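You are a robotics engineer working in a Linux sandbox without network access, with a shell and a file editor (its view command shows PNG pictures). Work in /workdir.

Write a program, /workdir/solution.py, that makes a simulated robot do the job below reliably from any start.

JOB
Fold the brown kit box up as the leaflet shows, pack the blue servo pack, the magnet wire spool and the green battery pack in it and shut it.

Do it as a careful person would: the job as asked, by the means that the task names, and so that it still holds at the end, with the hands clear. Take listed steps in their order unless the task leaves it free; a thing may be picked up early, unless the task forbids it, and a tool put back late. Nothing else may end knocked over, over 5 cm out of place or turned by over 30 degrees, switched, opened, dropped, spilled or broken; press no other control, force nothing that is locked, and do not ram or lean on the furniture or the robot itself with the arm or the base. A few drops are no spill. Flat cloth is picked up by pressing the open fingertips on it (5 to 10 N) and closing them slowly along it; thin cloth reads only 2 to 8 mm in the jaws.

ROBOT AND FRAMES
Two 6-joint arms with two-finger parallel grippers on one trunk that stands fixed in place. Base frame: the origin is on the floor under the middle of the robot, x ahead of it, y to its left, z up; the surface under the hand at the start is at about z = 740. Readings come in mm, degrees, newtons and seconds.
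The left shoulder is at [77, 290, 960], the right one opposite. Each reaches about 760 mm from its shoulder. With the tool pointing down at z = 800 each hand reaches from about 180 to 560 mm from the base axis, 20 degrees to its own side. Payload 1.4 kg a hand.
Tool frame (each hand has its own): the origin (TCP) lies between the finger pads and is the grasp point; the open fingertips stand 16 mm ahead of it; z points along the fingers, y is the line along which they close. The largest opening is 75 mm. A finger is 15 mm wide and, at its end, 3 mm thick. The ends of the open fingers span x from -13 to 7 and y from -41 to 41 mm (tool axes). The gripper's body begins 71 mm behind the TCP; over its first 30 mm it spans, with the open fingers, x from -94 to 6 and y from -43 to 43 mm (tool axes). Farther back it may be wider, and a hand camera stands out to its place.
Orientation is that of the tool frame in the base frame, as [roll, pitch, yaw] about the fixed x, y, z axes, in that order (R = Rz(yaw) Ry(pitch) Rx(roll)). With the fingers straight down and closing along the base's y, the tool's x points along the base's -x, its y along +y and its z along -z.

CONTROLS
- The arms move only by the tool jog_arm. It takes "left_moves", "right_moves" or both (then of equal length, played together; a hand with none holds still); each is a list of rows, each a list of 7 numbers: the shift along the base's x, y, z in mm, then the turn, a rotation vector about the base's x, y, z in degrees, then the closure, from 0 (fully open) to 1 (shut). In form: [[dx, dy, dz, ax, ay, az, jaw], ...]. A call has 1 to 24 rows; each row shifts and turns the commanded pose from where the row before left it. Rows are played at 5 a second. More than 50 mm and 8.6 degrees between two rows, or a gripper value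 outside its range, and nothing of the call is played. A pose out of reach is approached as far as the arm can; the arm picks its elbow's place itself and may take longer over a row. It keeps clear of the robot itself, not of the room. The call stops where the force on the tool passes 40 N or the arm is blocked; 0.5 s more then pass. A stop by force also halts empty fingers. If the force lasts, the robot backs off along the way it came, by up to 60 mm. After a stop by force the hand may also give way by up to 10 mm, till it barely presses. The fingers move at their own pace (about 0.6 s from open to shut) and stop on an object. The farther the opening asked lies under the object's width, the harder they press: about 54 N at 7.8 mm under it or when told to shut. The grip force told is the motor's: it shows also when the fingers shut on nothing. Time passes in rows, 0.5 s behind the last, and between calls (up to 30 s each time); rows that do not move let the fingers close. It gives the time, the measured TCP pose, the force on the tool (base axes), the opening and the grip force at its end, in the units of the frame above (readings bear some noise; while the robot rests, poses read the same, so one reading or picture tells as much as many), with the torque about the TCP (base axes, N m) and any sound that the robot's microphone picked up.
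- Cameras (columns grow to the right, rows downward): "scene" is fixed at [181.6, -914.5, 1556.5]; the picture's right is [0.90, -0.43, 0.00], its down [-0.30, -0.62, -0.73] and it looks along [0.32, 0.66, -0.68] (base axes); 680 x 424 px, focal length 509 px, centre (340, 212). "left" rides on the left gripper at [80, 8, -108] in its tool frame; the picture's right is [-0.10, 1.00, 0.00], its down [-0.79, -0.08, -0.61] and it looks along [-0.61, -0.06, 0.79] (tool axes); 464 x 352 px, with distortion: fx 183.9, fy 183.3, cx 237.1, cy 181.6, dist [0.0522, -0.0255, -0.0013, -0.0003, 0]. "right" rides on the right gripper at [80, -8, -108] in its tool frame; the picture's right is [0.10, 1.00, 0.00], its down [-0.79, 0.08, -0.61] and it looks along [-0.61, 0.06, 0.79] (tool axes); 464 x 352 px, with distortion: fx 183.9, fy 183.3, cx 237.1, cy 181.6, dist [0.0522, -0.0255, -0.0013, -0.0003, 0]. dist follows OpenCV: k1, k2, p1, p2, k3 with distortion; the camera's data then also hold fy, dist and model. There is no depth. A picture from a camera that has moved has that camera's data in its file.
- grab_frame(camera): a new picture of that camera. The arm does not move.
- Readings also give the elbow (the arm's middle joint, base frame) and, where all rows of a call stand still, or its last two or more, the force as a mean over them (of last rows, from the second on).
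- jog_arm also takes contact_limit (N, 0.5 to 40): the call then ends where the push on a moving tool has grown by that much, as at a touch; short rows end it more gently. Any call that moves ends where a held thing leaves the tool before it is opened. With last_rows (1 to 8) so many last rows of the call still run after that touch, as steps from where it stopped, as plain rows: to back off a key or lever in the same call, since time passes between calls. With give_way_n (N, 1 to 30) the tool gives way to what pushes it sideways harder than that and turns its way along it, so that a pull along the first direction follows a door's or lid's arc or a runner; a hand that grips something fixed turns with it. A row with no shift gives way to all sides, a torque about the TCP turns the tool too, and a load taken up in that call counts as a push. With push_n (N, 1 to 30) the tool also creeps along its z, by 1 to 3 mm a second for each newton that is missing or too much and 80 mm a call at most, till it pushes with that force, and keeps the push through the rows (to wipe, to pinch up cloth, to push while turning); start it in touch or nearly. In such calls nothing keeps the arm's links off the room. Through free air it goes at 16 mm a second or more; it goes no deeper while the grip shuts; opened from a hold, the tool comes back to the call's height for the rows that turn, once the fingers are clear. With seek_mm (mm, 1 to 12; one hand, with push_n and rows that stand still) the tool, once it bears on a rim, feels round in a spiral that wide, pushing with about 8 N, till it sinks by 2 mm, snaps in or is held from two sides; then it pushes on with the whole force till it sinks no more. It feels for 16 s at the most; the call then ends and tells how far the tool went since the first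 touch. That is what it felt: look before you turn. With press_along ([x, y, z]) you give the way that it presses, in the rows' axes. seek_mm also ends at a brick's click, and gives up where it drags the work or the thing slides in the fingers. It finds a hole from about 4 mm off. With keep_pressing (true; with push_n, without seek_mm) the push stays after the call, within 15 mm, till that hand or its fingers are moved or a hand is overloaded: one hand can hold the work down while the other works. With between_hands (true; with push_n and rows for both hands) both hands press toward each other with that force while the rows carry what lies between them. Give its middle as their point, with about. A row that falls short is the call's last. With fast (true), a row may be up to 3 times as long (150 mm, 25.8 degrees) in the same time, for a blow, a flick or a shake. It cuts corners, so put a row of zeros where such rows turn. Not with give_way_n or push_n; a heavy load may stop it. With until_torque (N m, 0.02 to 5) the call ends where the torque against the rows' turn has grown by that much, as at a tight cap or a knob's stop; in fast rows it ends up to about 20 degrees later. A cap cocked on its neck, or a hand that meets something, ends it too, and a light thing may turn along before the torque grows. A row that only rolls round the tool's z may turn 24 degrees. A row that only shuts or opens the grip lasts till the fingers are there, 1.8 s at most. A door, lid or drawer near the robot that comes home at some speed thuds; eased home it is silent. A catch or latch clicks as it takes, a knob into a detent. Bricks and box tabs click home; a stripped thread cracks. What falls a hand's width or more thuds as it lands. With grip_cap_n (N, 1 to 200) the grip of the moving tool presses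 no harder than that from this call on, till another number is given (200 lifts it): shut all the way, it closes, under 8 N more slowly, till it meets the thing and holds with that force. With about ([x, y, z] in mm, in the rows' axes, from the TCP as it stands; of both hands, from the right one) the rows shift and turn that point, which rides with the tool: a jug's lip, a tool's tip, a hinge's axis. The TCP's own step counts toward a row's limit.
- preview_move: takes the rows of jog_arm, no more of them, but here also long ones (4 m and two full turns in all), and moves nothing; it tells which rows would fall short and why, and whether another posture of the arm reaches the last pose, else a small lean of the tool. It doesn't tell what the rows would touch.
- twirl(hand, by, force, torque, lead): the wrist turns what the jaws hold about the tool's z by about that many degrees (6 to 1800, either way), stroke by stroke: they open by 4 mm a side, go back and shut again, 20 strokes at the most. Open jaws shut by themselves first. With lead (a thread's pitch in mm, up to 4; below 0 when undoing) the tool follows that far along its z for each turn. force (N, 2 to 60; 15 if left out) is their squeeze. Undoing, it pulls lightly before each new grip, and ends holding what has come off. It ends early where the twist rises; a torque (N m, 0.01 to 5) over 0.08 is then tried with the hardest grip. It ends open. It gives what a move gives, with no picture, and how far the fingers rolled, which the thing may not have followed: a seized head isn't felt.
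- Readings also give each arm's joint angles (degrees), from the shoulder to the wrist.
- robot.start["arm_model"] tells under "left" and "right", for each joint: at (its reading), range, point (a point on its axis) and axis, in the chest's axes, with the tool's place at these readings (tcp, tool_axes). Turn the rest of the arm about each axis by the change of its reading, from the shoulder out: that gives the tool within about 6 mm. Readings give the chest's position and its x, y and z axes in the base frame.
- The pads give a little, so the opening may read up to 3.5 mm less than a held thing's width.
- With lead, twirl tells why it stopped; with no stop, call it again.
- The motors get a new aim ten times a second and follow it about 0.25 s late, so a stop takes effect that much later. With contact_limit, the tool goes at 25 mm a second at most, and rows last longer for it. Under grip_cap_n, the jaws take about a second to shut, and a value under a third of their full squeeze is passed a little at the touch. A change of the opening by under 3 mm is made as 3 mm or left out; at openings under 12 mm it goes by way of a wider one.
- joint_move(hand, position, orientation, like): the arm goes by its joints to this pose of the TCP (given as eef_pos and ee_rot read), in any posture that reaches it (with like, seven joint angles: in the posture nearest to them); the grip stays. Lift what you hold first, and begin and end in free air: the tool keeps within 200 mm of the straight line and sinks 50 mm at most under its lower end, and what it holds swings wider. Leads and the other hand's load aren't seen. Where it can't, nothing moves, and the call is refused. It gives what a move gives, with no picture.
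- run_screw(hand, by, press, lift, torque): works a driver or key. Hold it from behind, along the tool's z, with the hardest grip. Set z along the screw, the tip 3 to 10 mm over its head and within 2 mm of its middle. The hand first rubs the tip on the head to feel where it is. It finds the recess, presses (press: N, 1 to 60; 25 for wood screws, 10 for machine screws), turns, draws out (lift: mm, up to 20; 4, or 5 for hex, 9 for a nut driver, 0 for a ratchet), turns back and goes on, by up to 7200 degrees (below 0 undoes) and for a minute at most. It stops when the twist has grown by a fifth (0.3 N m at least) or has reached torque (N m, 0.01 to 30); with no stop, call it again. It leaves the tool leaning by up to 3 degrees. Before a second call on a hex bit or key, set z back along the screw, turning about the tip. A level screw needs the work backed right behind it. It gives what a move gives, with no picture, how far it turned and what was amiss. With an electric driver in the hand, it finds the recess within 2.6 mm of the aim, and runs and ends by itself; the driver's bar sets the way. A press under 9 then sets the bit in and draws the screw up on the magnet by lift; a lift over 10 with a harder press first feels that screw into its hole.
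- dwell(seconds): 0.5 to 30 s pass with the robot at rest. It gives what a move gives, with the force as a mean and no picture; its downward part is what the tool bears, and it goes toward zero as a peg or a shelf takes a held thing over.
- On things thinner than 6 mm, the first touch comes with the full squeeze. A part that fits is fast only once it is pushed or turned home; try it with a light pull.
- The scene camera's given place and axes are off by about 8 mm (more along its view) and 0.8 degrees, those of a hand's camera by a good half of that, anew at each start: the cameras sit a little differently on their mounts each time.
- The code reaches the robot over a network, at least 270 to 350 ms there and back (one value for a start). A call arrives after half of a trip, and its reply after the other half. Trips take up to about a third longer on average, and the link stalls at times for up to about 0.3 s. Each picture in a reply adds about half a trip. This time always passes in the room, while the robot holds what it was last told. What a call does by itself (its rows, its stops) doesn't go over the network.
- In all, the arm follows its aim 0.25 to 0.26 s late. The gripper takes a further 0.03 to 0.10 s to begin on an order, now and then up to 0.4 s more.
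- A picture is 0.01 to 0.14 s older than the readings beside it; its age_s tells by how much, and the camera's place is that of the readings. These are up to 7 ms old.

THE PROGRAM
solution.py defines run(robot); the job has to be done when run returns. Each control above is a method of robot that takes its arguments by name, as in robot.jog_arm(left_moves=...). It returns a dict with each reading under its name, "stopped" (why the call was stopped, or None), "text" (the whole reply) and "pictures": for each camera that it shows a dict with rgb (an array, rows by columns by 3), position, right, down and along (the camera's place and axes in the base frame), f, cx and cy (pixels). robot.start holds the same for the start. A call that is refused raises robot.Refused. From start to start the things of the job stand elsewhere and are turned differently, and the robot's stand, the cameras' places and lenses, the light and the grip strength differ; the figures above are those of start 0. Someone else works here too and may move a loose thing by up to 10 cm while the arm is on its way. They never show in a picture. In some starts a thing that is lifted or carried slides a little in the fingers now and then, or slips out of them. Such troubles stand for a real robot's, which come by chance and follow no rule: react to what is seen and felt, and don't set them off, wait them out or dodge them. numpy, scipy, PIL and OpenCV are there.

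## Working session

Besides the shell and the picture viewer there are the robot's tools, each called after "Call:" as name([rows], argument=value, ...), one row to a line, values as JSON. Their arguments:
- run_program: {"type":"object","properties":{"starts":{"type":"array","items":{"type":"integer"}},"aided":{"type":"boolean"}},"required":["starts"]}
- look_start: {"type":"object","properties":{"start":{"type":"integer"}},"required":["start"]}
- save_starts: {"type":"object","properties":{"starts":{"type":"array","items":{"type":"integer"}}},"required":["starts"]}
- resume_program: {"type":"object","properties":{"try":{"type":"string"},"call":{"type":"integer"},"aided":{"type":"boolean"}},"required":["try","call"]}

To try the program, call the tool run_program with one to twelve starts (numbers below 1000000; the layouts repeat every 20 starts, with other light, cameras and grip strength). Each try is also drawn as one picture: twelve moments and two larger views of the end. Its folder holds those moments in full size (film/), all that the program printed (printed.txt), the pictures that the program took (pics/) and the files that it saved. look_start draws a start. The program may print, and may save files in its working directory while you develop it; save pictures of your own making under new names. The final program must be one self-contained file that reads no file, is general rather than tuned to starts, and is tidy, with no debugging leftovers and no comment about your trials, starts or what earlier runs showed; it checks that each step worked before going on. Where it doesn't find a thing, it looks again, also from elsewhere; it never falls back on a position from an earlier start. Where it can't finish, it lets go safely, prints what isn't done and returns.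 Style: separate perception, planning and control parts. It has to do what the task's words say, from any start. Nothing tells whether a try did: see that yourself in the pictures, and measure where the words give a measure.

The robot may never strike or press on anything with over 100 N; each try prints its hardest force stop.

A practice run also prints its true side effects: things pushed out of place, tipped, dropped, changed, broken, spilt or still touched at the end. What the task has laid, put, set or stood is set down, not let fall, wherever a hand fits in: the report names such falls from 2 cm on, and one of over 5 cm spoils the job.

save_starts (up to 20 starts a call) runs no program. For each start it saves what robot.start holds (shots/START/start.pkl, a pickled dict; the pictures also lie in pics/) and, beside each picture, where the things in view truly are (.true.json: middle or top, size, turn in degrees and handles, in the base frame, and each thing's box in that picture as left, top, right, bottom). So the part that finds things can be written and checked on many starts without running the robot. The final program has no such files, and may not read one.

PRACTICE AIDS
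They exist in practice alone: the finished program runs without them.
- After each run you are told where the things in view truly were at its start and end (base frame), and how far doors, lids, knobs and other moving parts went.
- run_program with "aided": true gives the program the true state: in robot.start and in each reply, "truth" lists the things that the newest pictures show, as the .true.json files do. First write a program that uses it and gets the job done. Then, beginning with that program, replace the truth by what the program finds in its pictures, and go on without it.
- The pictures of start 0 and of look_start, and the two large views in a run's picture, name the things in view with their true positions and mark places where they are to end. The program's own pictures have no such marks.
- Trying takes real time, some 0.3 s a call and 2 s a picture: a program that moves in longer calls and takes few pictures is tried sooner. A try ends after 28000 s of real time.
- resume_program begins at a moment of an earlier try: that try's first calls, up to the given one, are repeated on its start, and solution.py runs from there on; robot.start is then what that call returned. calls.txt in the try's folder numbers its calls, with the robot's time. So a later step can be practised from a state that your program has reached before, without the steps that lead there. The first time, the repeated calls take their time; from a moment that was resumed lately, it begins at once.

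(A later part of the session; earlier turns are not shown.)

```bash
cd /workdir; ./o | cut -c1-170
```

```text
roll l [ 0.   0.1 -0.3] room24 | r [  0.  -10.8  10.2 -63.1 -11.5 -11.3] room16
10 roll l g[  0.1 126.5   0.7] e[-2.  -0.2 -1. ] F[0.6 4.6 1.2] w75 [2,61,17,78,81,81,81] B(373,68,741)-2/0 iw=1
11 45 extra 1.5 l g[ 0.1 99.3 20.6] e[-1.4 13.  -6. ] F[-0.8  6.4 -3.7] w75 [29,61,17,78,81,81,81] B(373,68,741)-2/0 iw=1
12 65 extra 2.3 l g[ 0.1 88.8 28.9] e[-1.4  5.3 -0.8] F[ 0.4  7.2 -2.2] w75 [57,61,17,81,82,79,81] B(373,68,741)-2/0 iw=1
13 80 extra 2.2 l g[ 0.1 81.2 31.6] e[-1.1 -0.6  0.7] F[ 0.5  6.2 -1.5] w75 [82,59,16,96,93,78,79] B(373,68,741)-2/0 iw=1
14 80 extra 2.0 l g[ 0.1 81.2 31.6] e[-1.4 -1.2  0.8] F[ 0.1  4.9 -2.2] w75 [84,58,16,98,95,78,80] B(373,68,741)-2/0 iw=1
16 1 l g[ 0.1 81.  30. ] e[-1.2 -5.6  5.1] F[-1.2  4.6  3.6] w52 1.3 [93,54,15,108,107,80,81] B(373,68,741)-3/0 wt=5
17 1.5 l g[ 0.1 80.  29.5] e[-0.3 -5.5  6.3] F[1.5 6.3 2.1] w47 4.2 [93,54,24,109,108,81,81] B(373,68,741)-3/0 wt=5
18 2 l g[ 0.1 79.  29. ] e[-0.6 -4.7  9. ] F[-3.4  7.8  9.4] w43 2.1 [92,53,32,109,108,82,82] B(373,67,741)-3/0 wt=5
19 2.5 l g[ 0.1 78.  28. ] e[-0.3 -5.  14.2] F[-4.4  8.6 12.2] w40 8.5 [92,55,36,109,108,84,84] B(373,67,741)-3/0 wt=5
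20 3 l g[ 0.1 77.  27. ] e[-0.3 -5.6 18.6] F[-3.2  8.5 15.8] w37 19.5 [92,46,53,107,107,85,85] B(373,67,741)-3/0 wt=4
22 3.5 l g[ 0.1 76.5 23.5] e[ 0.2 -4.2 21.8] F[ 1.8  5.4 20.4] w29 18.3 [91,40,68,105,104,86,86] B(373,67,741)-3/0 wt=4
23 4 l g[ 0.1 76.  20. ] e[-0.2 -1.6  4.5] F[-1.1  4.4  9.8] w19 6.1 [90,92,67,90,91,90,90] B(373,67,741)-3/0 wt=9
24 gap 13 l g[ 0.1 76.  20. ] e[ 0.1 -2.7  5. ] F[1.4 4.  6.6] w16 31.4 [90,85,78,90,90,89,89] B(373,67,741)-3/0 wt=8
25 gap 9 l g[ 0.1 76.  20. ] e[ 0.3 -3.9  5.6] F[3.9 3.  5.1] w15 52.1 [90,79,86,90,90,89,89] B(373,67,741)-3/0 wt=7
26 gap 0 l g[ 0.1 76.  20. ] e[ 0.4 -3.7  5.6] F[3.9 2.5 5.5] w15 52.2 [90,78,88,90,90,89,89] B(373,67,741)-3/0 wt=7
28 down l g[ 0.1 76.  20. ] e[-0.2 -3.8  4.2] F[ 3.7  4.  16.5] w14 [90,76,91,90,90,89,89] B(373,67,741)-3/0 wt=7
29 released [53,65,48,84,84,86,86] B(373,67,741)-3/0 iw=4
33 rolled B(373,67,741)-3/0 flap=90 wt=65 iw=48 nfe=84 fw=53 nwing=71
end None
```

```bash
cd /workdir; ls; wc -l src/* dev/hook.py; cat solution.py
```

```text
dev
o
old
pics
runs
shots
solution.py
src
start0
t.py
view
   88 src/a_geom.py
   91 src/b_kin.py
    7 src/c_box.py
  245 src/e_plan.py
  208 src/f_ctrl.py
  148 src/g_job.py
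   86 dev/hook.py
  873 total
exec(open('/workdir/dev/hook.py').read())
@wrapped
def run(robot):
    rig=boot(robot)
    t_roll(rig)
```

```bash
cd /workdir; cat src/a_geom.py src/b_kin.py src/c_box.py src/e_plan.py
```

```text
"""Fold the kit box, pack the three parts in it and shut it.

Units are mm, degrees and newtons.  The box frame has its origin on the table under the middle of the box's
floor; its x points to the far side wall and its y to the front (the wall that is rolled over).
"""
import re
from dataclasses import dataclass

import cv2
import numpy as np
from scipy.spatial.transform import Rotation

# =====================================================================================================
# Geometry
# =====================================================================================================

TABLE_Z = 740.0
X, Y, Z = np.eye(3)
ZERO = np.zeros(3)
DOWN = np.diag([-1.0, 1.0, -1.0])


class Failed(Exception):
    """A step of the job could not be done."""


def vec(*values):
    return np.array(values, float)


def cos(angle):
    return np.cos(np.radians(angle))


def sin(angle):
    return np.sin(np.radians(angle))


def wrap(angle, period=360.0):
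    return (angle + period / 2) % period - period / 2


def norm(v):
    return np.linalg.norm(v, axis=-1)


def heading(v):
    return np.degrees(np.arctan2(v[..., 1], v[..., 0]))


def turn(axis, angle=1.0):
    """Rotation matrices for the rotation vectors axis * angle."""
    w = np.asarray(axis, float) * np.asarray(angle, float)[..., None]
    return Rotation.from_rotvec(w.reshape(-1, 3), degrees=True).as_matrix().reshape(w.shape + (3,))


def turn_of(matrix):
    return Rotation.from_matrix(matrix).as_rotvec(degrees=True)


def apply(matrix, v):
    return np.einsum("...ij,...j->...i", matrix, v)


def tool_axes(yaw, tilt=ZERO):
    """Fingers down and turned by yaw, then the hand's top leant along the level vector tilt by its length."""
    return turn(np.cross(Z, tilt)) @ turn(Z, yaw) @ DOWN


@dataclass
class Frame:
    """A level frame, given in the base frame."""
    origin: np.ndarray
    yaw: float

    @property
    def axes(self):
        return turn(Z, self.yaw)

    def to_base(self, p):
        return self.origin + apply(self.axes, p)

    def from_base(self, p):
        return apply(self.axes.T, p - self.origin)


BASE = Frame(vec(0, 0, TABLE_Z), 0.0)


# =====================================================================================================
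# The arms: kinematics, compliance and the room they take up.  All of it works on stacks of poses.
# =====================================================================================================

SHOULDER = {"left": vec(60, 300, 960), "right": vec(60, -300, 960)}
WRIST_TO_TCP = vec(44, 0, 166.25)
UPPER_ARM, FOREARM, WRIST_LINK = vec(0, 0, 264), vec(-60, 0, 245), vec(0, 0, 74)
JOINT_LOW, JOINT_HIGH = vec(-140, -88, 2, -88, -88, -118), vec(140, 118, 175, 88, 88, 118)
JOINT_STIFFNESS = vec(76, 76, 76, 13, 13, 10)       # N m / rad
JOINT_FRICTION = vec(0.25, 1.2, 0.8, 0.9, 0.55, 0.5)  # lag in degrees
SHELF_FRONT, SHELF_BOTTOM, SHELF_TOP = 160.0, 792.0, 864.0

# Balls that outline an arm: link (0 tool, 1 and 2 wrist, 3 forearm, 4 upper arm), centre in its axes, radius.
BALL_PAIRS = [(0, -5, 40, 29, 6), (0, 6, 51, -29, 6), (0, 1, 60, -66, 5), (0, -54, 55, -28, 3), (0, -95, 14, -101, 3),
              (0, -52, 63, -76, 3), (0, -91, 59, -59, 5), (0, -21, 30, -23, 6), (2, -84, 20, -4, 12),
              (2, -9, 19, -71, 29), (3, -15, 27, -12, 21), (3, 63, 21, -242, 37), (3, 15, 42, -215, 40)]
BALL_SINGLES = [(0, -16, 7, -115, 17), (0, -44, -2, -92, 10), (0, 95, 2, -125, 10), (0, 39, -4, -127, 4),
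                (0, 90, -4, -107, 4), (0, -89, 8, -62, 8), (1, -3, 1, 12, 30), (1, -4, -1, -15, 29), (2, 11, 0, 32, 21),
                (2, -68, 0, 11, 29), (2, -67, -1, -21, 31), (2, 0, 0, -58, 46), (2, -39, 0, -29, 31),
                (3, -13, 1, 6, 32), (3, -2, 0, -32, 43), (3, 0, 0, -89, 35), (3, 0, 0, -135, 32), (3, 0, 0, -185, 30),
                (4, 3, 0, -54, 45), (4, 2, 1, -110, 36)]
BALLS = np.vstack([BALL_PAIRS, np.multiply(BALL_PAIRS, [1, 1, -1, 1, 1]), BALL_SINGLES]).astype(float)
BEHIND_FINGERS = (BALLS[:, 0] > 0) | (BALLS[:, 3] < -50)
BALL_REACH = (BALLS[:, 4:] + BALLS[:, 4]).astype(np.float32)


def solve_joints(hand, position, axes):
    """Joint angles for TCP poses, and roughly how many mm are left to the end of the arm's range."""
    wrist = position - apply(axes, WRIST_TO_TCP) - SHOULDER[hand]
    swing = heading(wrist)
    m = turn(Z, -swing) @ axes
    pitch = np.degrees(np.arctan2(m[..., 0, 2], m[..., 2, 2])) % 360
    r = norm(wrist[..., :2]) - 20 - WRIST_LINK[2] * sin(pitch)
    z = wrist[..., 2] - WRIST_LINK[2] * cos(pitch)
    upper, fore = norm(UPPER_ARM), norm(FOREARM)
    bend = np.arccos(np.clip((r * r + z * z - upper ** 2 - fore ** 2) / (2 * upper * fore), -1, 1))
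    lift = np.degrees(np.arctan2(r, z) - np.arctan2(fore * np.sin(bend), upper + fore * np.cos(bend)))
    elbow = np.degrees(bend + np.arctan2(-FOREARM[0], FOREARM[2]))
    q = np.stack([swing, lift, elbow, pitch - lift - elbow, -np.degrees(np.arcsin(np.clip(m[..., 1, 2], -1, 1))),
                  np.degrees(np.arctan2(m[..., 1, 0], m[..., 1, 1]))], -1)
    return q, np.minimum(upper + fore - np.hypot(r, z), joint_room(q))


def joint_room(q):
    return 2 * np.minimum(q - JOINT_LOW, JOINT_HIGH - q).min(-1)


def link_frames(hand, q):
    """Places and axes of the six joints' links, from the shoulder out."""
    axes = [turn(Z, q[..., 0])]
    for axis, k in ((Y, 1), (Y, 2), (Y, 3), (X, 4), (Z, 5)):
        axes.append(axes[-1] @ turn(axis, q[..., k]))
    places = [SHOULDER[hand] + 0 * q[..., :3]]
    for link, offset in zip(axes, (20 * X, UPPER_ARM, FOREARM, WRIST_LINK, ZERO)):
        places.append(places[-1] + apply(link, offset))
    return places, axes


def tcp_pose(hand, q):
    places, axes = link_frames(hand, q)
    return places[5] + apply(axes[5], WRIST_TO_TCP), axes[5]


def deflection(hand, q, point, force, torque=ZERO):
    """How far the joints' aim has to lie beyond q for the hand to push with this force at this place."""
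    places, axes = link_frames(hand, q)
    torques = [np.sum(link[..., k] * (np.cross(point - place, force) + torque), -1)
               for place, link, k in zip(places, axes, (2, 1, 1, 1, 0, 2))]
    return np.degrees(np.stack(torques, -1) / 1000 / JOINT_STIFFNESS)


def ball_centres(hand, q):
    places, axes = link_frames(hand, q)
    origins = np.stack([places[5] + apply(axes[5], WRIST_TO_TCP), places[4], places[4], places[3], places[2]], -2)
    link = BALLS[:, 0].astype(int)
    return origins[..., link, :] + apply(np.stack(axes[:0:-1], -3)[..., link, :, :], BALLS[:, 1:4])


def room_to_shelf(centres):
    ahead = np.maximum(centres[..., 0] - SHELF_FRONT, -20)
    beside = np.maximum(centres[..., 2] - SHELF_TOP, SHELF_BOTTOM - centres[..., 2])
    gap = np.where(beside > 0, np.hypot(np.maximum(ahead, 0), beside), np.maximum(ahead, beside))
    return (gap - BALLS[:, 4]).min(-1)


def room_between(a, b):
    a, b = ((centres - SHOULDER["left"]).astype(np.float32) for centres in (a, b))
    square = (a * a).sum(-1)[..., :, None] + (b * b).sum(-1)[..., None, :] - 2 * a @ np.swapaxes(b, -1, -2)
    return (np.sqrt(np.abs(square)) - BALL_REACH).min((-1, -2))


# =====================================================================================================
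# The box
# =====================================================================================================

CARD = 2.7


# =====================================================================================================
# Planning: where and how the hands stand for a step
# =====================================================================================================

FINGERTIP = vec(4, 0, 16)
FULL_GAP = 75.0
HOVER = 72.0           # height at which a fingertip clears the walls
AMPLE_ROOM = 24.0
MOST_LEAD = 110.0      # the robot takes an aim much farther from the tool than this for a blocked arm
HANDS = ("left", "right")


def other_hand(hand):
    return "left" if hand == "right" else "right"


@dataclass
class Pose:
    """A point of the hand at a place (box frame), where it pushes with a force."""
    place: np.ndarray
    axes: np.ndarray
    point: np.ndarray
    gap: float = 0.0
    force: np.ndarray = None

    @property
    def push(self):
        return ZERO if self.force is None else self.force

    def raised(self, height):
        return Pose(self.place * vec(1, 1, 0) + height * Z, self.axes, self.point, self.gap)


@dataclass
class Stance:
    """A hand, the values chosen for its step, the room that is left, and the balls that its arm passes through."""
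    hand: str
    values: tuple
    room: float
    balls: np.ndarray


def finger_point(axes, direction, gap):
    """The tip (tool frame) of the finger that stands on this side of the hand."""
    side = np.sign(np.sum(axes[..., 1] * direction, -1))
    return FINGERTIP + side[..., None] * Y * gap / 2


def finger_outline(gap):
    """Points on the wedge-shaped fingers, in the tool frame, leaving out the very tips."""
    return vec(*[(7 - share * 1.15 * h, side * (gap / 2 + back * (3 + 0.36 * h)), 16 - h)
                 for h in (14, 28, 48, 70) for share in (0, 0.5, 1) for side in (-1, 1) for back in (0, 1)])


def room_to_blocks(points, radii, blocks):
    """Clearance of clouds of balls from the table and from blocks (x0, x1, y0, y1, top) that stand on it."""
    room = (points[..., 2] - radii).min(-1)
    for x0, x1, y0, y1, top in blocks:
        beyond = np.stack([np.maximum(x0 - points[..., 0], points[..., 0] - x1),
                           np.maximum(y0 - points[..., 1], points[..., 1] - y1), points[..., 2] - top], -1)
        room = np.minimum(room, (norm(np.maximum(beyond, 0)) + np.minimum(beyond.max(-1), 0) - radii).min(-1))
    return 2 * room + 12


def assess(hand, frame, pose, blocks=()):
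    """The room that a pose leaves, and the balls that outline the arm as it is aimed and as it stands."""
    tcp = pose.place - apply(pose.axes, pose.point)
    q, room = solve_joints(hand, frame.to_base(tcp), frame.axes @ pose.axes)
    aim = q + deflection(hand, q, frame.to_base(pose.place), apply(frame.axes, pose.push))
    balls = ball_centres(hand, np.stack([aim, q]))
    fingers = tcp[..., None, :] + apply(pose.axes[..., None, :, :], finger_outline(pose.gap))
    lead = norm(tcp_pose(hand, aim)[0] - frame.to_base(tcp))
    rooms = [room + 10, joint_room(aim), *room_to_shelf(balls), AMPLE_ROOM + (MOST_LEAD - 15 - lead) / 4,
             room_to_blocks(fingers, 0, blocks),
             room_to_blocks(frame.from_base(balls[1][..., BEHIND_FINGERS, :]), BALLS[BEHIND_FINGERS, 4], blocks)]
    return np.min(rooms, 0), balls


def search(rate, low, high, rounds=4):
    """The best values within bounds, by repeated sampling; rate gives (room, cost) for a stack of values."""
    random = np.random.default_rng(0)
    count = 20 + 20 * len(low)
    values = random.uniform(low, high, (2 * count, len(low)))
    for _ in range(rounds):
        room, cost = rate(values)
        merit = np.minimum(room, AMPLE_ROOM) - cost
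        order = np.argsort(-merit)[:count // 8]
        best = values[order]
        values = np.vstack([best, np.clip(best[random.integers(len(best) // 2, size=count)]
                                          + random.normal(size=(count, len(low))) * 0.7 * best.std(0), low, high)])
    return best[0], room[order[0]], merit[order[0]]


def choose(frame, poses, ranges, kinds=(0,), hands=HANDS, blocks=(), avoid=None):
    """The stance with the most room.  poses(kind, *values) lists the poses of the step; each value has a range
    (least, best, most, the room that it is worth to stay at the best)."""
    low, best, high, worth = vec(*ranges).T

    def rate(hand, kind, values):
        room, balls = zip(*[assess(hand, frame, pose, blocks) for pose in poses(kind, *values.T)])
        if avoid is not None:
            room += tuple(room_between(own, other[:, None]).min(0) for own in balls for other in avoid)
        cost = (worth * ((values - best) / np.maximum(high - best, best - low)) ** 2).sum(-1)
        return np.min(room, 0), cost

    options = [(*search(lambda values: rate(hand, kind, values), low, high), hand, kind) for hand in hands for kind in kinds]
    values, room, _, hand, kind = max(options, key=lambda option: option[2])
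    values = (kind, *map(np.asarray, values))
    return Stance(hand, values, room, np.array([assess(hand, frame, pose)[1] for pose in poses(*values)]))


def scaled(v, share):
    return np.asarray(share)[..., None] * v


@dataclass(frozen=True)
class Crease:
    """A crease that is folded from the flat.  spot is its middle, out points along the flap."""
    panel: str
    spot: np.ndarray
    out: np.ndarray
    length: float
    half_span: float
    overfold: float
    light_grip: float = 8.0
    firm_grip: float = 16.0

    @property
    def along(self):
        return np.cross(Z, self.out)

    def radial(self, angle):
        return self.out * cos(angle) + Z * sin(angle)

    def normal(self, angle):
        return Z * cos(angle) - self.out * sin(angle)

    def pose(self, facing, slide, roll, inside, lean, gap, force=None):
        """The jaws across the crease, the inner fingertip on the card, the hand leant the way that the flap folds."""
        axes = turn(self.out, roll) @ tool_axes(heading(self.along) + facing)
        place = self.spot - inside * self.out + scaled(self.along, slide) + CARD * Z
        return Pose(place, turn(-self.along, lean) @ axes, finger_point(axes, -self.out, gap), gap, force)

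    def poses(self, *values):
        inside = FULL_GAP - 8 - self.length
        return [self.pose(*values, inside, 0, FULL_GAP).raised(HOVER), self.pose(*values, inside, 0, FULL_GAP, -24 * Z - 6 * self.out),
                self.pose(*values, 10, 40, 50, -22 * Z - 6 * self.out), self.pose(*values, inside + 10, 47, 25, -14 * Z)]

    def plan(self, frame, blocks=()):
        return choose(frame, self.poses, [(-self.half_span, 0, self.half_span, 1), (-28, 0, 28, 7)], (0, 180), blocks=blocks)


EAR_OVERFOLD = 148.0


@dataclass(frozen=True)
class Ear:
    """An ear of a standing side wall; side and end tell at which corner of the box."""
    panel: str
    side: int
    end: int

    def pose(self, facing, head_start, angle, wall=86.0, gap=0.0):
        """The ear between the fingers.  The hand may begin turned ahead of the ear, to spare its wrist."""
        sense = self.side * self.end
        tilt = turn(self.side * Y, 90 - wall)
        away = self.end * facing > 0
        place = vec(0, self.end * 71.2, 29) + apply(turn(Z, sense * angle), self.end * (32 if away else 43) * Y)
        axes = tool_axes(facing + sense * np.maximum(angle, head_start))
        return Pose(vec(self.side * 84, 0, 0) + apply(tilt, place), tilt @ axes, FINGERTIP, gap)

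    def poses(self, *values):
        return [self.pose(*values, 0).raised(HOVER)] + [self.pose(*values, angle) for angle in (0, 75, EAR_OVERFOLD)]

    def plan(self, frame, hand):
        return choose(frame, self.poses, [(0, 0, 45, 10)], (90, -90), [hand])


class Roll:
    """The front wall is raised by one finger, and the other takes the creased inner wall down over the ears."""
    crease = Crease("front wall", vec(0, 74.5, CARD / 2), Y, 52, 12, 90)
    lean = 38.0

    def pose(self, facing, slide, roll, place, lean, gap, force=None):
        axes = turn(Y, roll) @ tool_axes(facing)
        return Pose(place + scaled(X, slide), turn(-X, lean) @ axes, finger_point(axes, Y, gap), gap, force)

    def raising(self, values, angle, extra=0.0):
        c = self.crease
        corner = c.spot + c.length * c.radial(angle) - CARD / 2 * c.normal(angle)
        overlap = min(max(corner[2] - 1, 0) / cos(self.lean), 21)
        force = (np.interp(angle, (20, 50, 80), (3.5, 4, 5.5)) + extra) * c.normal(angle) - np.interp(angle, (20, 65), (5, 1)) * c.radial(angle)
        return self.pose(*values, corner - overlap * c.radial(max(angle, 90 - self.lean)), self.lean, FULL_GAP, force)

    def beside(self, values, angle):
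        pose = self.raising(values, angle)
        return Pose(pose.place + np.interp(angle, (0, 30), (32, 14)) * Y, pose.axes, pose.point, pose.gap)

    def tucking(self, values, share, extra=0.0):
        out, height, lean, gap, push, down = (np.interp(share, (0, 1, 2, 3, 4), steps) for steps in (
            (81, 81, 79, 77, 76), (31, 30, 29, 27, 20), (self.lean, self.lean, 20, 0, 0), (FULL_GAP, 52, 43, 33, 18),
            (5.5, 5.5, 4, 4, 5), (0, 1, 5, 7, 5)))
        return self.pose(*values, vec(0, out, height), lean, gap, -(push + extra) * Y - down * Z)

    def poses(self, *values):
        return [self.beside(values, 0).raised(HOVER), self.beside(values, 0), self.raising(values, 0), self.raising(values, 50),
                self.tucking(values, 1), self.tucking(values, 4)]

    def plan(self, frame, blocks=()):
        return choose(frame, self.poses, [(-10, 0, 10, 4), (-20, 0, 20, 10)], (0, 180), blocks=blocks)


@dataclass(frozen=True)
class Hold:
    """Where the shut fingers may press the card down: within spread of a spot."""
    spot: np.ndarray
    spread: tuple
    force: float

    def poses(self, _, x, y, yaw, lean_x, lean_y):
        pose = Pose(self.spot + scaled(X, x) + scaled(Y, y) + CARD * Z, tool_axes(yaw, scaled(X, lean_x) + scaled(Y, lean_y)),
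                    FINGERTIP, 0, -self.force * Z)
        return [pose.raised(HOVER), pose]

    def plan(self, frame, works, blocks=()):
        ranges = [(-s, 0, s, 3) for s in self.spread] + [(-170, 0, 170, 1), (-28, 0, 28, 4), (-28, 0, 28, 4)]
        return choose(frame, self.poses, ranges, hands=[other_hand(works[0].hand)], blocks=blocks,
                      avoid=np.vstack([work.balls for work in works]))


def plan_route(hand, start, goal, other, via):
    """Joint way points from start to goal that keep clear of the other arm's balls; None if there are none."""
    floor = min(tcp_pose(hand, q)[0][2] for q in (start, goal)) - 15
    best, best_room = None, -np.inf
    for points in [[start, goal]] + [[start, q, goal] for q in via]:
        q = np.vstack([np.linspace(a, b, 12)[1:-1] for a, b in zip(points, points[1:])])
        balls = ball_centres(hand, q)
        room = min(room_between(balls, other).min(), room_to_shelf(balls).min(),
                   2 * (tcp_pose(hand, q)[0][:, 2].min() - floor) + 10)
        if room > best_room:
            best, best_room = points[1:], room
        if room > 12:
            break
    return best if best_room > -3 else None
```

```bash
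cd /workdir; cat src/f_ctrl.py
```

```text
# =====================================================================================================
# Control: soft arms that are steered by a place and a force
# =====================================================================================================

REST = {"left": (vec(290, 345, 925), tool_axes(0)), "right": (vec(290, -345, 925), tool_axes(0))}
SHORTFALL_LIMIT = 15.0


class Stopped(Exception):
    """The robot ended a move early or could not follow it."""


class Arm:
    """Collects the rows of one arm.  Places, axes and forces are given in self.frame, the box frame as this
    arm's own camera last saw it.  The aim is set off from the goal by what friction and the force take."""

    def __init__(self, rig, hand):
        self.rig, self.hand = rig, hand
        self.frame = BASE
        self.point = FINGERTIP
        self.gap = FULL_GAP
        self.lag_up, self.lag_down = JOINT_FRICTION.copy(), -JOINT_FRICTION
        self.take_up()

    def take_up(self, command=None):
        """Start anew from the measured pose."""
        self.position, self.axes = self.measured()
        self.command = command or (self.position, self.axes)
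        self.q = solve_joints(self.hand, self.position, self.axes)[0]
        self.lag = solve_joints(self.hand, *self.command)[0] - self.q
        self.force, self.torque, self.rows, self.unsure = ZERO, ZERO, [], False

    def measured(self):
        reading = self.rig.reading
        axes = Rotation.from_euler("xyz", reading[self.hand + "_ee_rot"], degrees=True).as_matrix()
        return vec(*reading[self.hand + "_eef_pos"]), axes

    @property
    def tip(self):
        position, axes = self.measured()
        return self.frame.from_base(position + axes @ self.point)

    @property
    def attitude(self):
        return self.frame.axes.T @ self.measured()[1]

    @property
    def goal(self):
        return self.frame.from_base(self.position + self.axes @ self.point)

    @property
    def width(self):
        return self.rig.reading[self.hand + "_gripper_width"]

    @property
    def felt(self):
        return self.frame.axes.T @ vec(*self.rig.reading[self.hand + "_contact_force"])

    def move(self, place=None, axes=None, force=None, gap=None, point=None, torque=None, rows=None, step=25.0):
        """Take the working point straight to a place while all else (the torque is in N mm) changes evenly."""
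        start = (self.position + self.axes @ self.point, self.force, self.torque, self.point, self.gap)
        end = (None if place is None else self.frame.to_base(place), None if force is None else self.frame.axes @ force,
               None if torque is None else self.frame.axes @ torque, point, gap)
        change = [0 * a if b is None else b - a for a, b in zip(start, end)]
        axes0, spin = self.axes, ZERO if axes is None else turn_of(self.frame.axes @ axes @ self.axes.T)
        rows = rows or int(np.ceil(max(norm(change[0]) / step, norm(spin) / 6, norm(change[1]) / 8, 1)))
        for share in np.arange(1, rows + 1) / rows:
            place, self.force, self.torque, self.point, self.gap = (a + share * b for a, b in zip(start, change))
            self.axes = turn(spin, share) @ axes0
            self.position = place - self.axes @ self.point
            self.add_row(solve_joints(self.hand, self.position, self.axes)[0])
        return self

    def go(self, pose, **options):
        return self.move(pose.place, pose.axes, **{"force": pose.push, "gap": pose.gap, "point": pose.point, **options})

    def jaws(self, gap):
        """From the next row on, ask for this opening."""
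        self.gap = float(np.clip(gap, 0, FULL_GAP))
        return self

    def shift(self, way, **options):
        return self.move(self.goal + way, **options)

    def glide(self, q):
        """Go to a posture by the joints."""
        start = self.q
        position, axes = tcp_pose(self.hand, q)
        rows = int(np.ceil(max(norm(position - self.position) / 34, np.abs(q - start).max() / 7.5, 1)))
        for share in np.arange(1, rows + 1) / rows:
            self.add_row(start + (q - start) * share)
        self.position, self.axes = position, axes
        return self

    def wait(self, rows):
        return self.move(rows=rows)

    def add_row(self, q):
        self.lag = np.clip(self.lag + 6 * (q - self.q), self.lag_down, self.lag_up)
        self.q = q
        push = deflection(self.hand, q, self.position + self.axes @ self.point, self.force, self.torque)
        lead = norm(tcp_pose(self.hand, q + self.lag + push)[0] - tcp_pose(self.hand, q)[0])
        self.rows.append((*tcp_pose(self.hand, q + self.lag + push * min(1, MOST_LEAD / (lead + 1))), np.clip(1 - self.gap / FULL_GAP, 0, 1)))

    def learn_friction(self):
        """After a free move, fit the allowance for friction and sag to where the joints came to rest."""
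        lag = self.q + self.lag - solve_joints(self.hand, *self.measured())[0]
        up, down = self.lag >= self.lag_up - 1e-6, self.lag <= self.lag_down + 1e-6
        miss = np.clip(np.where(up, lag - self.lag_up, np.where(down, lag - self.lag_down, 0)), -1, 1)
        self.lag_down = self.lag_down + np.where(down, 0.7, 0.25) * miss
        self.lag_up = np.maximum(self.lag_up + np.where(up, 0.7, 0.25) * miss, self.lag_down + 0.2)


class Rig:
    """The two arms and their link to the robot."""

    def __init__(self, robot):
        self.robot, self.reading = robot, robot.start
        self.arms = {hand: Arm(self, hand) for hand in SHOULDER}

    def __getitem__(self, hand):
        return self.arms[hand]

    def line_up(self):
        """Let the arm with fewer rows wait, so that the next rows of both begin together."""
        count = max(len(arm.rows) for arm in self.arms.values())
        for arm in self.arms.values():
            arm.rows += [arm.rows[-1] if arm.rows else (*arm.command, 1 - arm.gap / FULL_GAP)] * (count - len(arm.rows))

    def play(self, settle=False, **options):
        """Send the collected rows; with settle, the arms end at rest in free air.  Card that slips along the
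        fingers makes the robot stop as if it had lost a thing; the rest of the rows is then sent again."""
        arms = [arm for arm in self.arms.values() if arm.rows]
        count = max([len(arm.rows) + 2 * settle for arm in arms], default=0)
        aims = [{arm.hand: arm.rows[min(k, len(arm.rows) - 1)] for arm in arms} for k in range(count)]
        for arm in arms:
            arm.rows = []
        while aims:
            moves, reached = self.cut_rows(aims)
            self.reading = self.robot.jog_arm(**{hand + "_moves": rows for hand, rows in moves.items()}, **options)
            stop = self.reading["stopped"]
            if stop and "left the tool" not in stop:
                for arm in arms:
                    arm.take_up()
                raise Stopped(stop)
            for arm in arms:
                arm.command = arm.measured() if stop else arm.command
                self.check_reach(arm)
            row = re.search(r"row (\d+)", stop or "")
            aims = aims[reached[int(row.group(1)) - 1]:] if row else aims[reached[-1] + 1:]
        for arm in arms:
            if settle and not arm.force.any() and not arm.unsure:
                arm.learn_friction()

    def cut_rows(self, aims):
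        """The rows of one call, and for each row the number of the aim that it leads to."""
        moves, reached = {hand: [] for hand in aims[0]}, []
        for k, aim in enumerate(aims):
            steps = {hand: (position - self[hand].command[0], turn_of(axes @ self[hand].command[1].T), closure)
                     for hand, (position, axes, closure) in aim.items()}
            parts = int(np.ceil(max(1, *[max(norm(way) / 49, norm(spin) / 8.5) for way, spin, _ in steps.values()])))
            if len(reached) + parts > 24:
                break
            reached += [k] * parts
            for hand, (way, spin, closure) in steps.items():
                moves[hand] += [[float(v) for v in (*way / parts, *spin / parts, closure)]] * parts
                self[hand].command = aim[hand][:2]
        return moves, reached

    def check_reach(self, arm):
        notes = [str(note) for key, note in self.reading.items() if key.startswith(arm.hand + " hand out of reach")]
        if notes:
            arm.unsure = True
            if max(map(float, re.findall(r"short by ([\d.]+) mm", notes[0])), default=0) > SHORTFALL_LIMIT:
                raise Stopped("the %s hand fell short: %s" % (arm.hand, notes[0]))

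    def pin_command(self, arm):
        """Make the robot's commanded pose known again; the arm has to be in free air."""
        position, axes = arm.measured()
        position = position + 5 * Z
        orientation = Rotation.from_matrix(axes).as_euler("xyz", degrees=True)
        self.reading = self.robot.joint_move(hand=arm.hand, position=position.tolist(), orientation=orientation.tolist())
        arm.take_up((position, axes))

    def travel(self, arm, pose):
        """Carry a hand through free air to a pose in its frame, around the other arm."""
        if arm.unsure:
            self.pin_command(arm)
        arm.point, arm.gap = pose.point, pose.gap
        goal, room = solve_joints(arm.hand, arm.frame.to_base(pose.place - pose.axes @ pose.point), arm.frame.axes @ pose.axes)
        other = self[other_hand(arm.hand)]
        balls = ball_centres(other.hand, solve_joints(other.hand, *other.command)[0])
        rest = solve_joints(arm.hand, *REST[arm.hand])[0]
        middle = (arm.q + goal) / 2
        via = [middle + vec(0, -10, 0, 10, 0, 0), (middle + rest) / 2, np.r_[(goal + rest)[:3] / 2, goal[3:]], rest]
        route = plan_route(arm.hand, arm.q, goal, balls, via)
        if room < -8 or route is None:
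            raise Stopped("the %s hand finds no way to its place" % arm.hand)
        for q in route:
            arm.glide(q)
        self.play(settle=True)

    def rest(self, *arms):
        for arm in arms:
            position, axes = REST[arm.hand]
            self.travel(arm, Pose(arm.frame.from_base(position), arm.frame.axes.T @ axes, ZERO, FULL_GAP))
```

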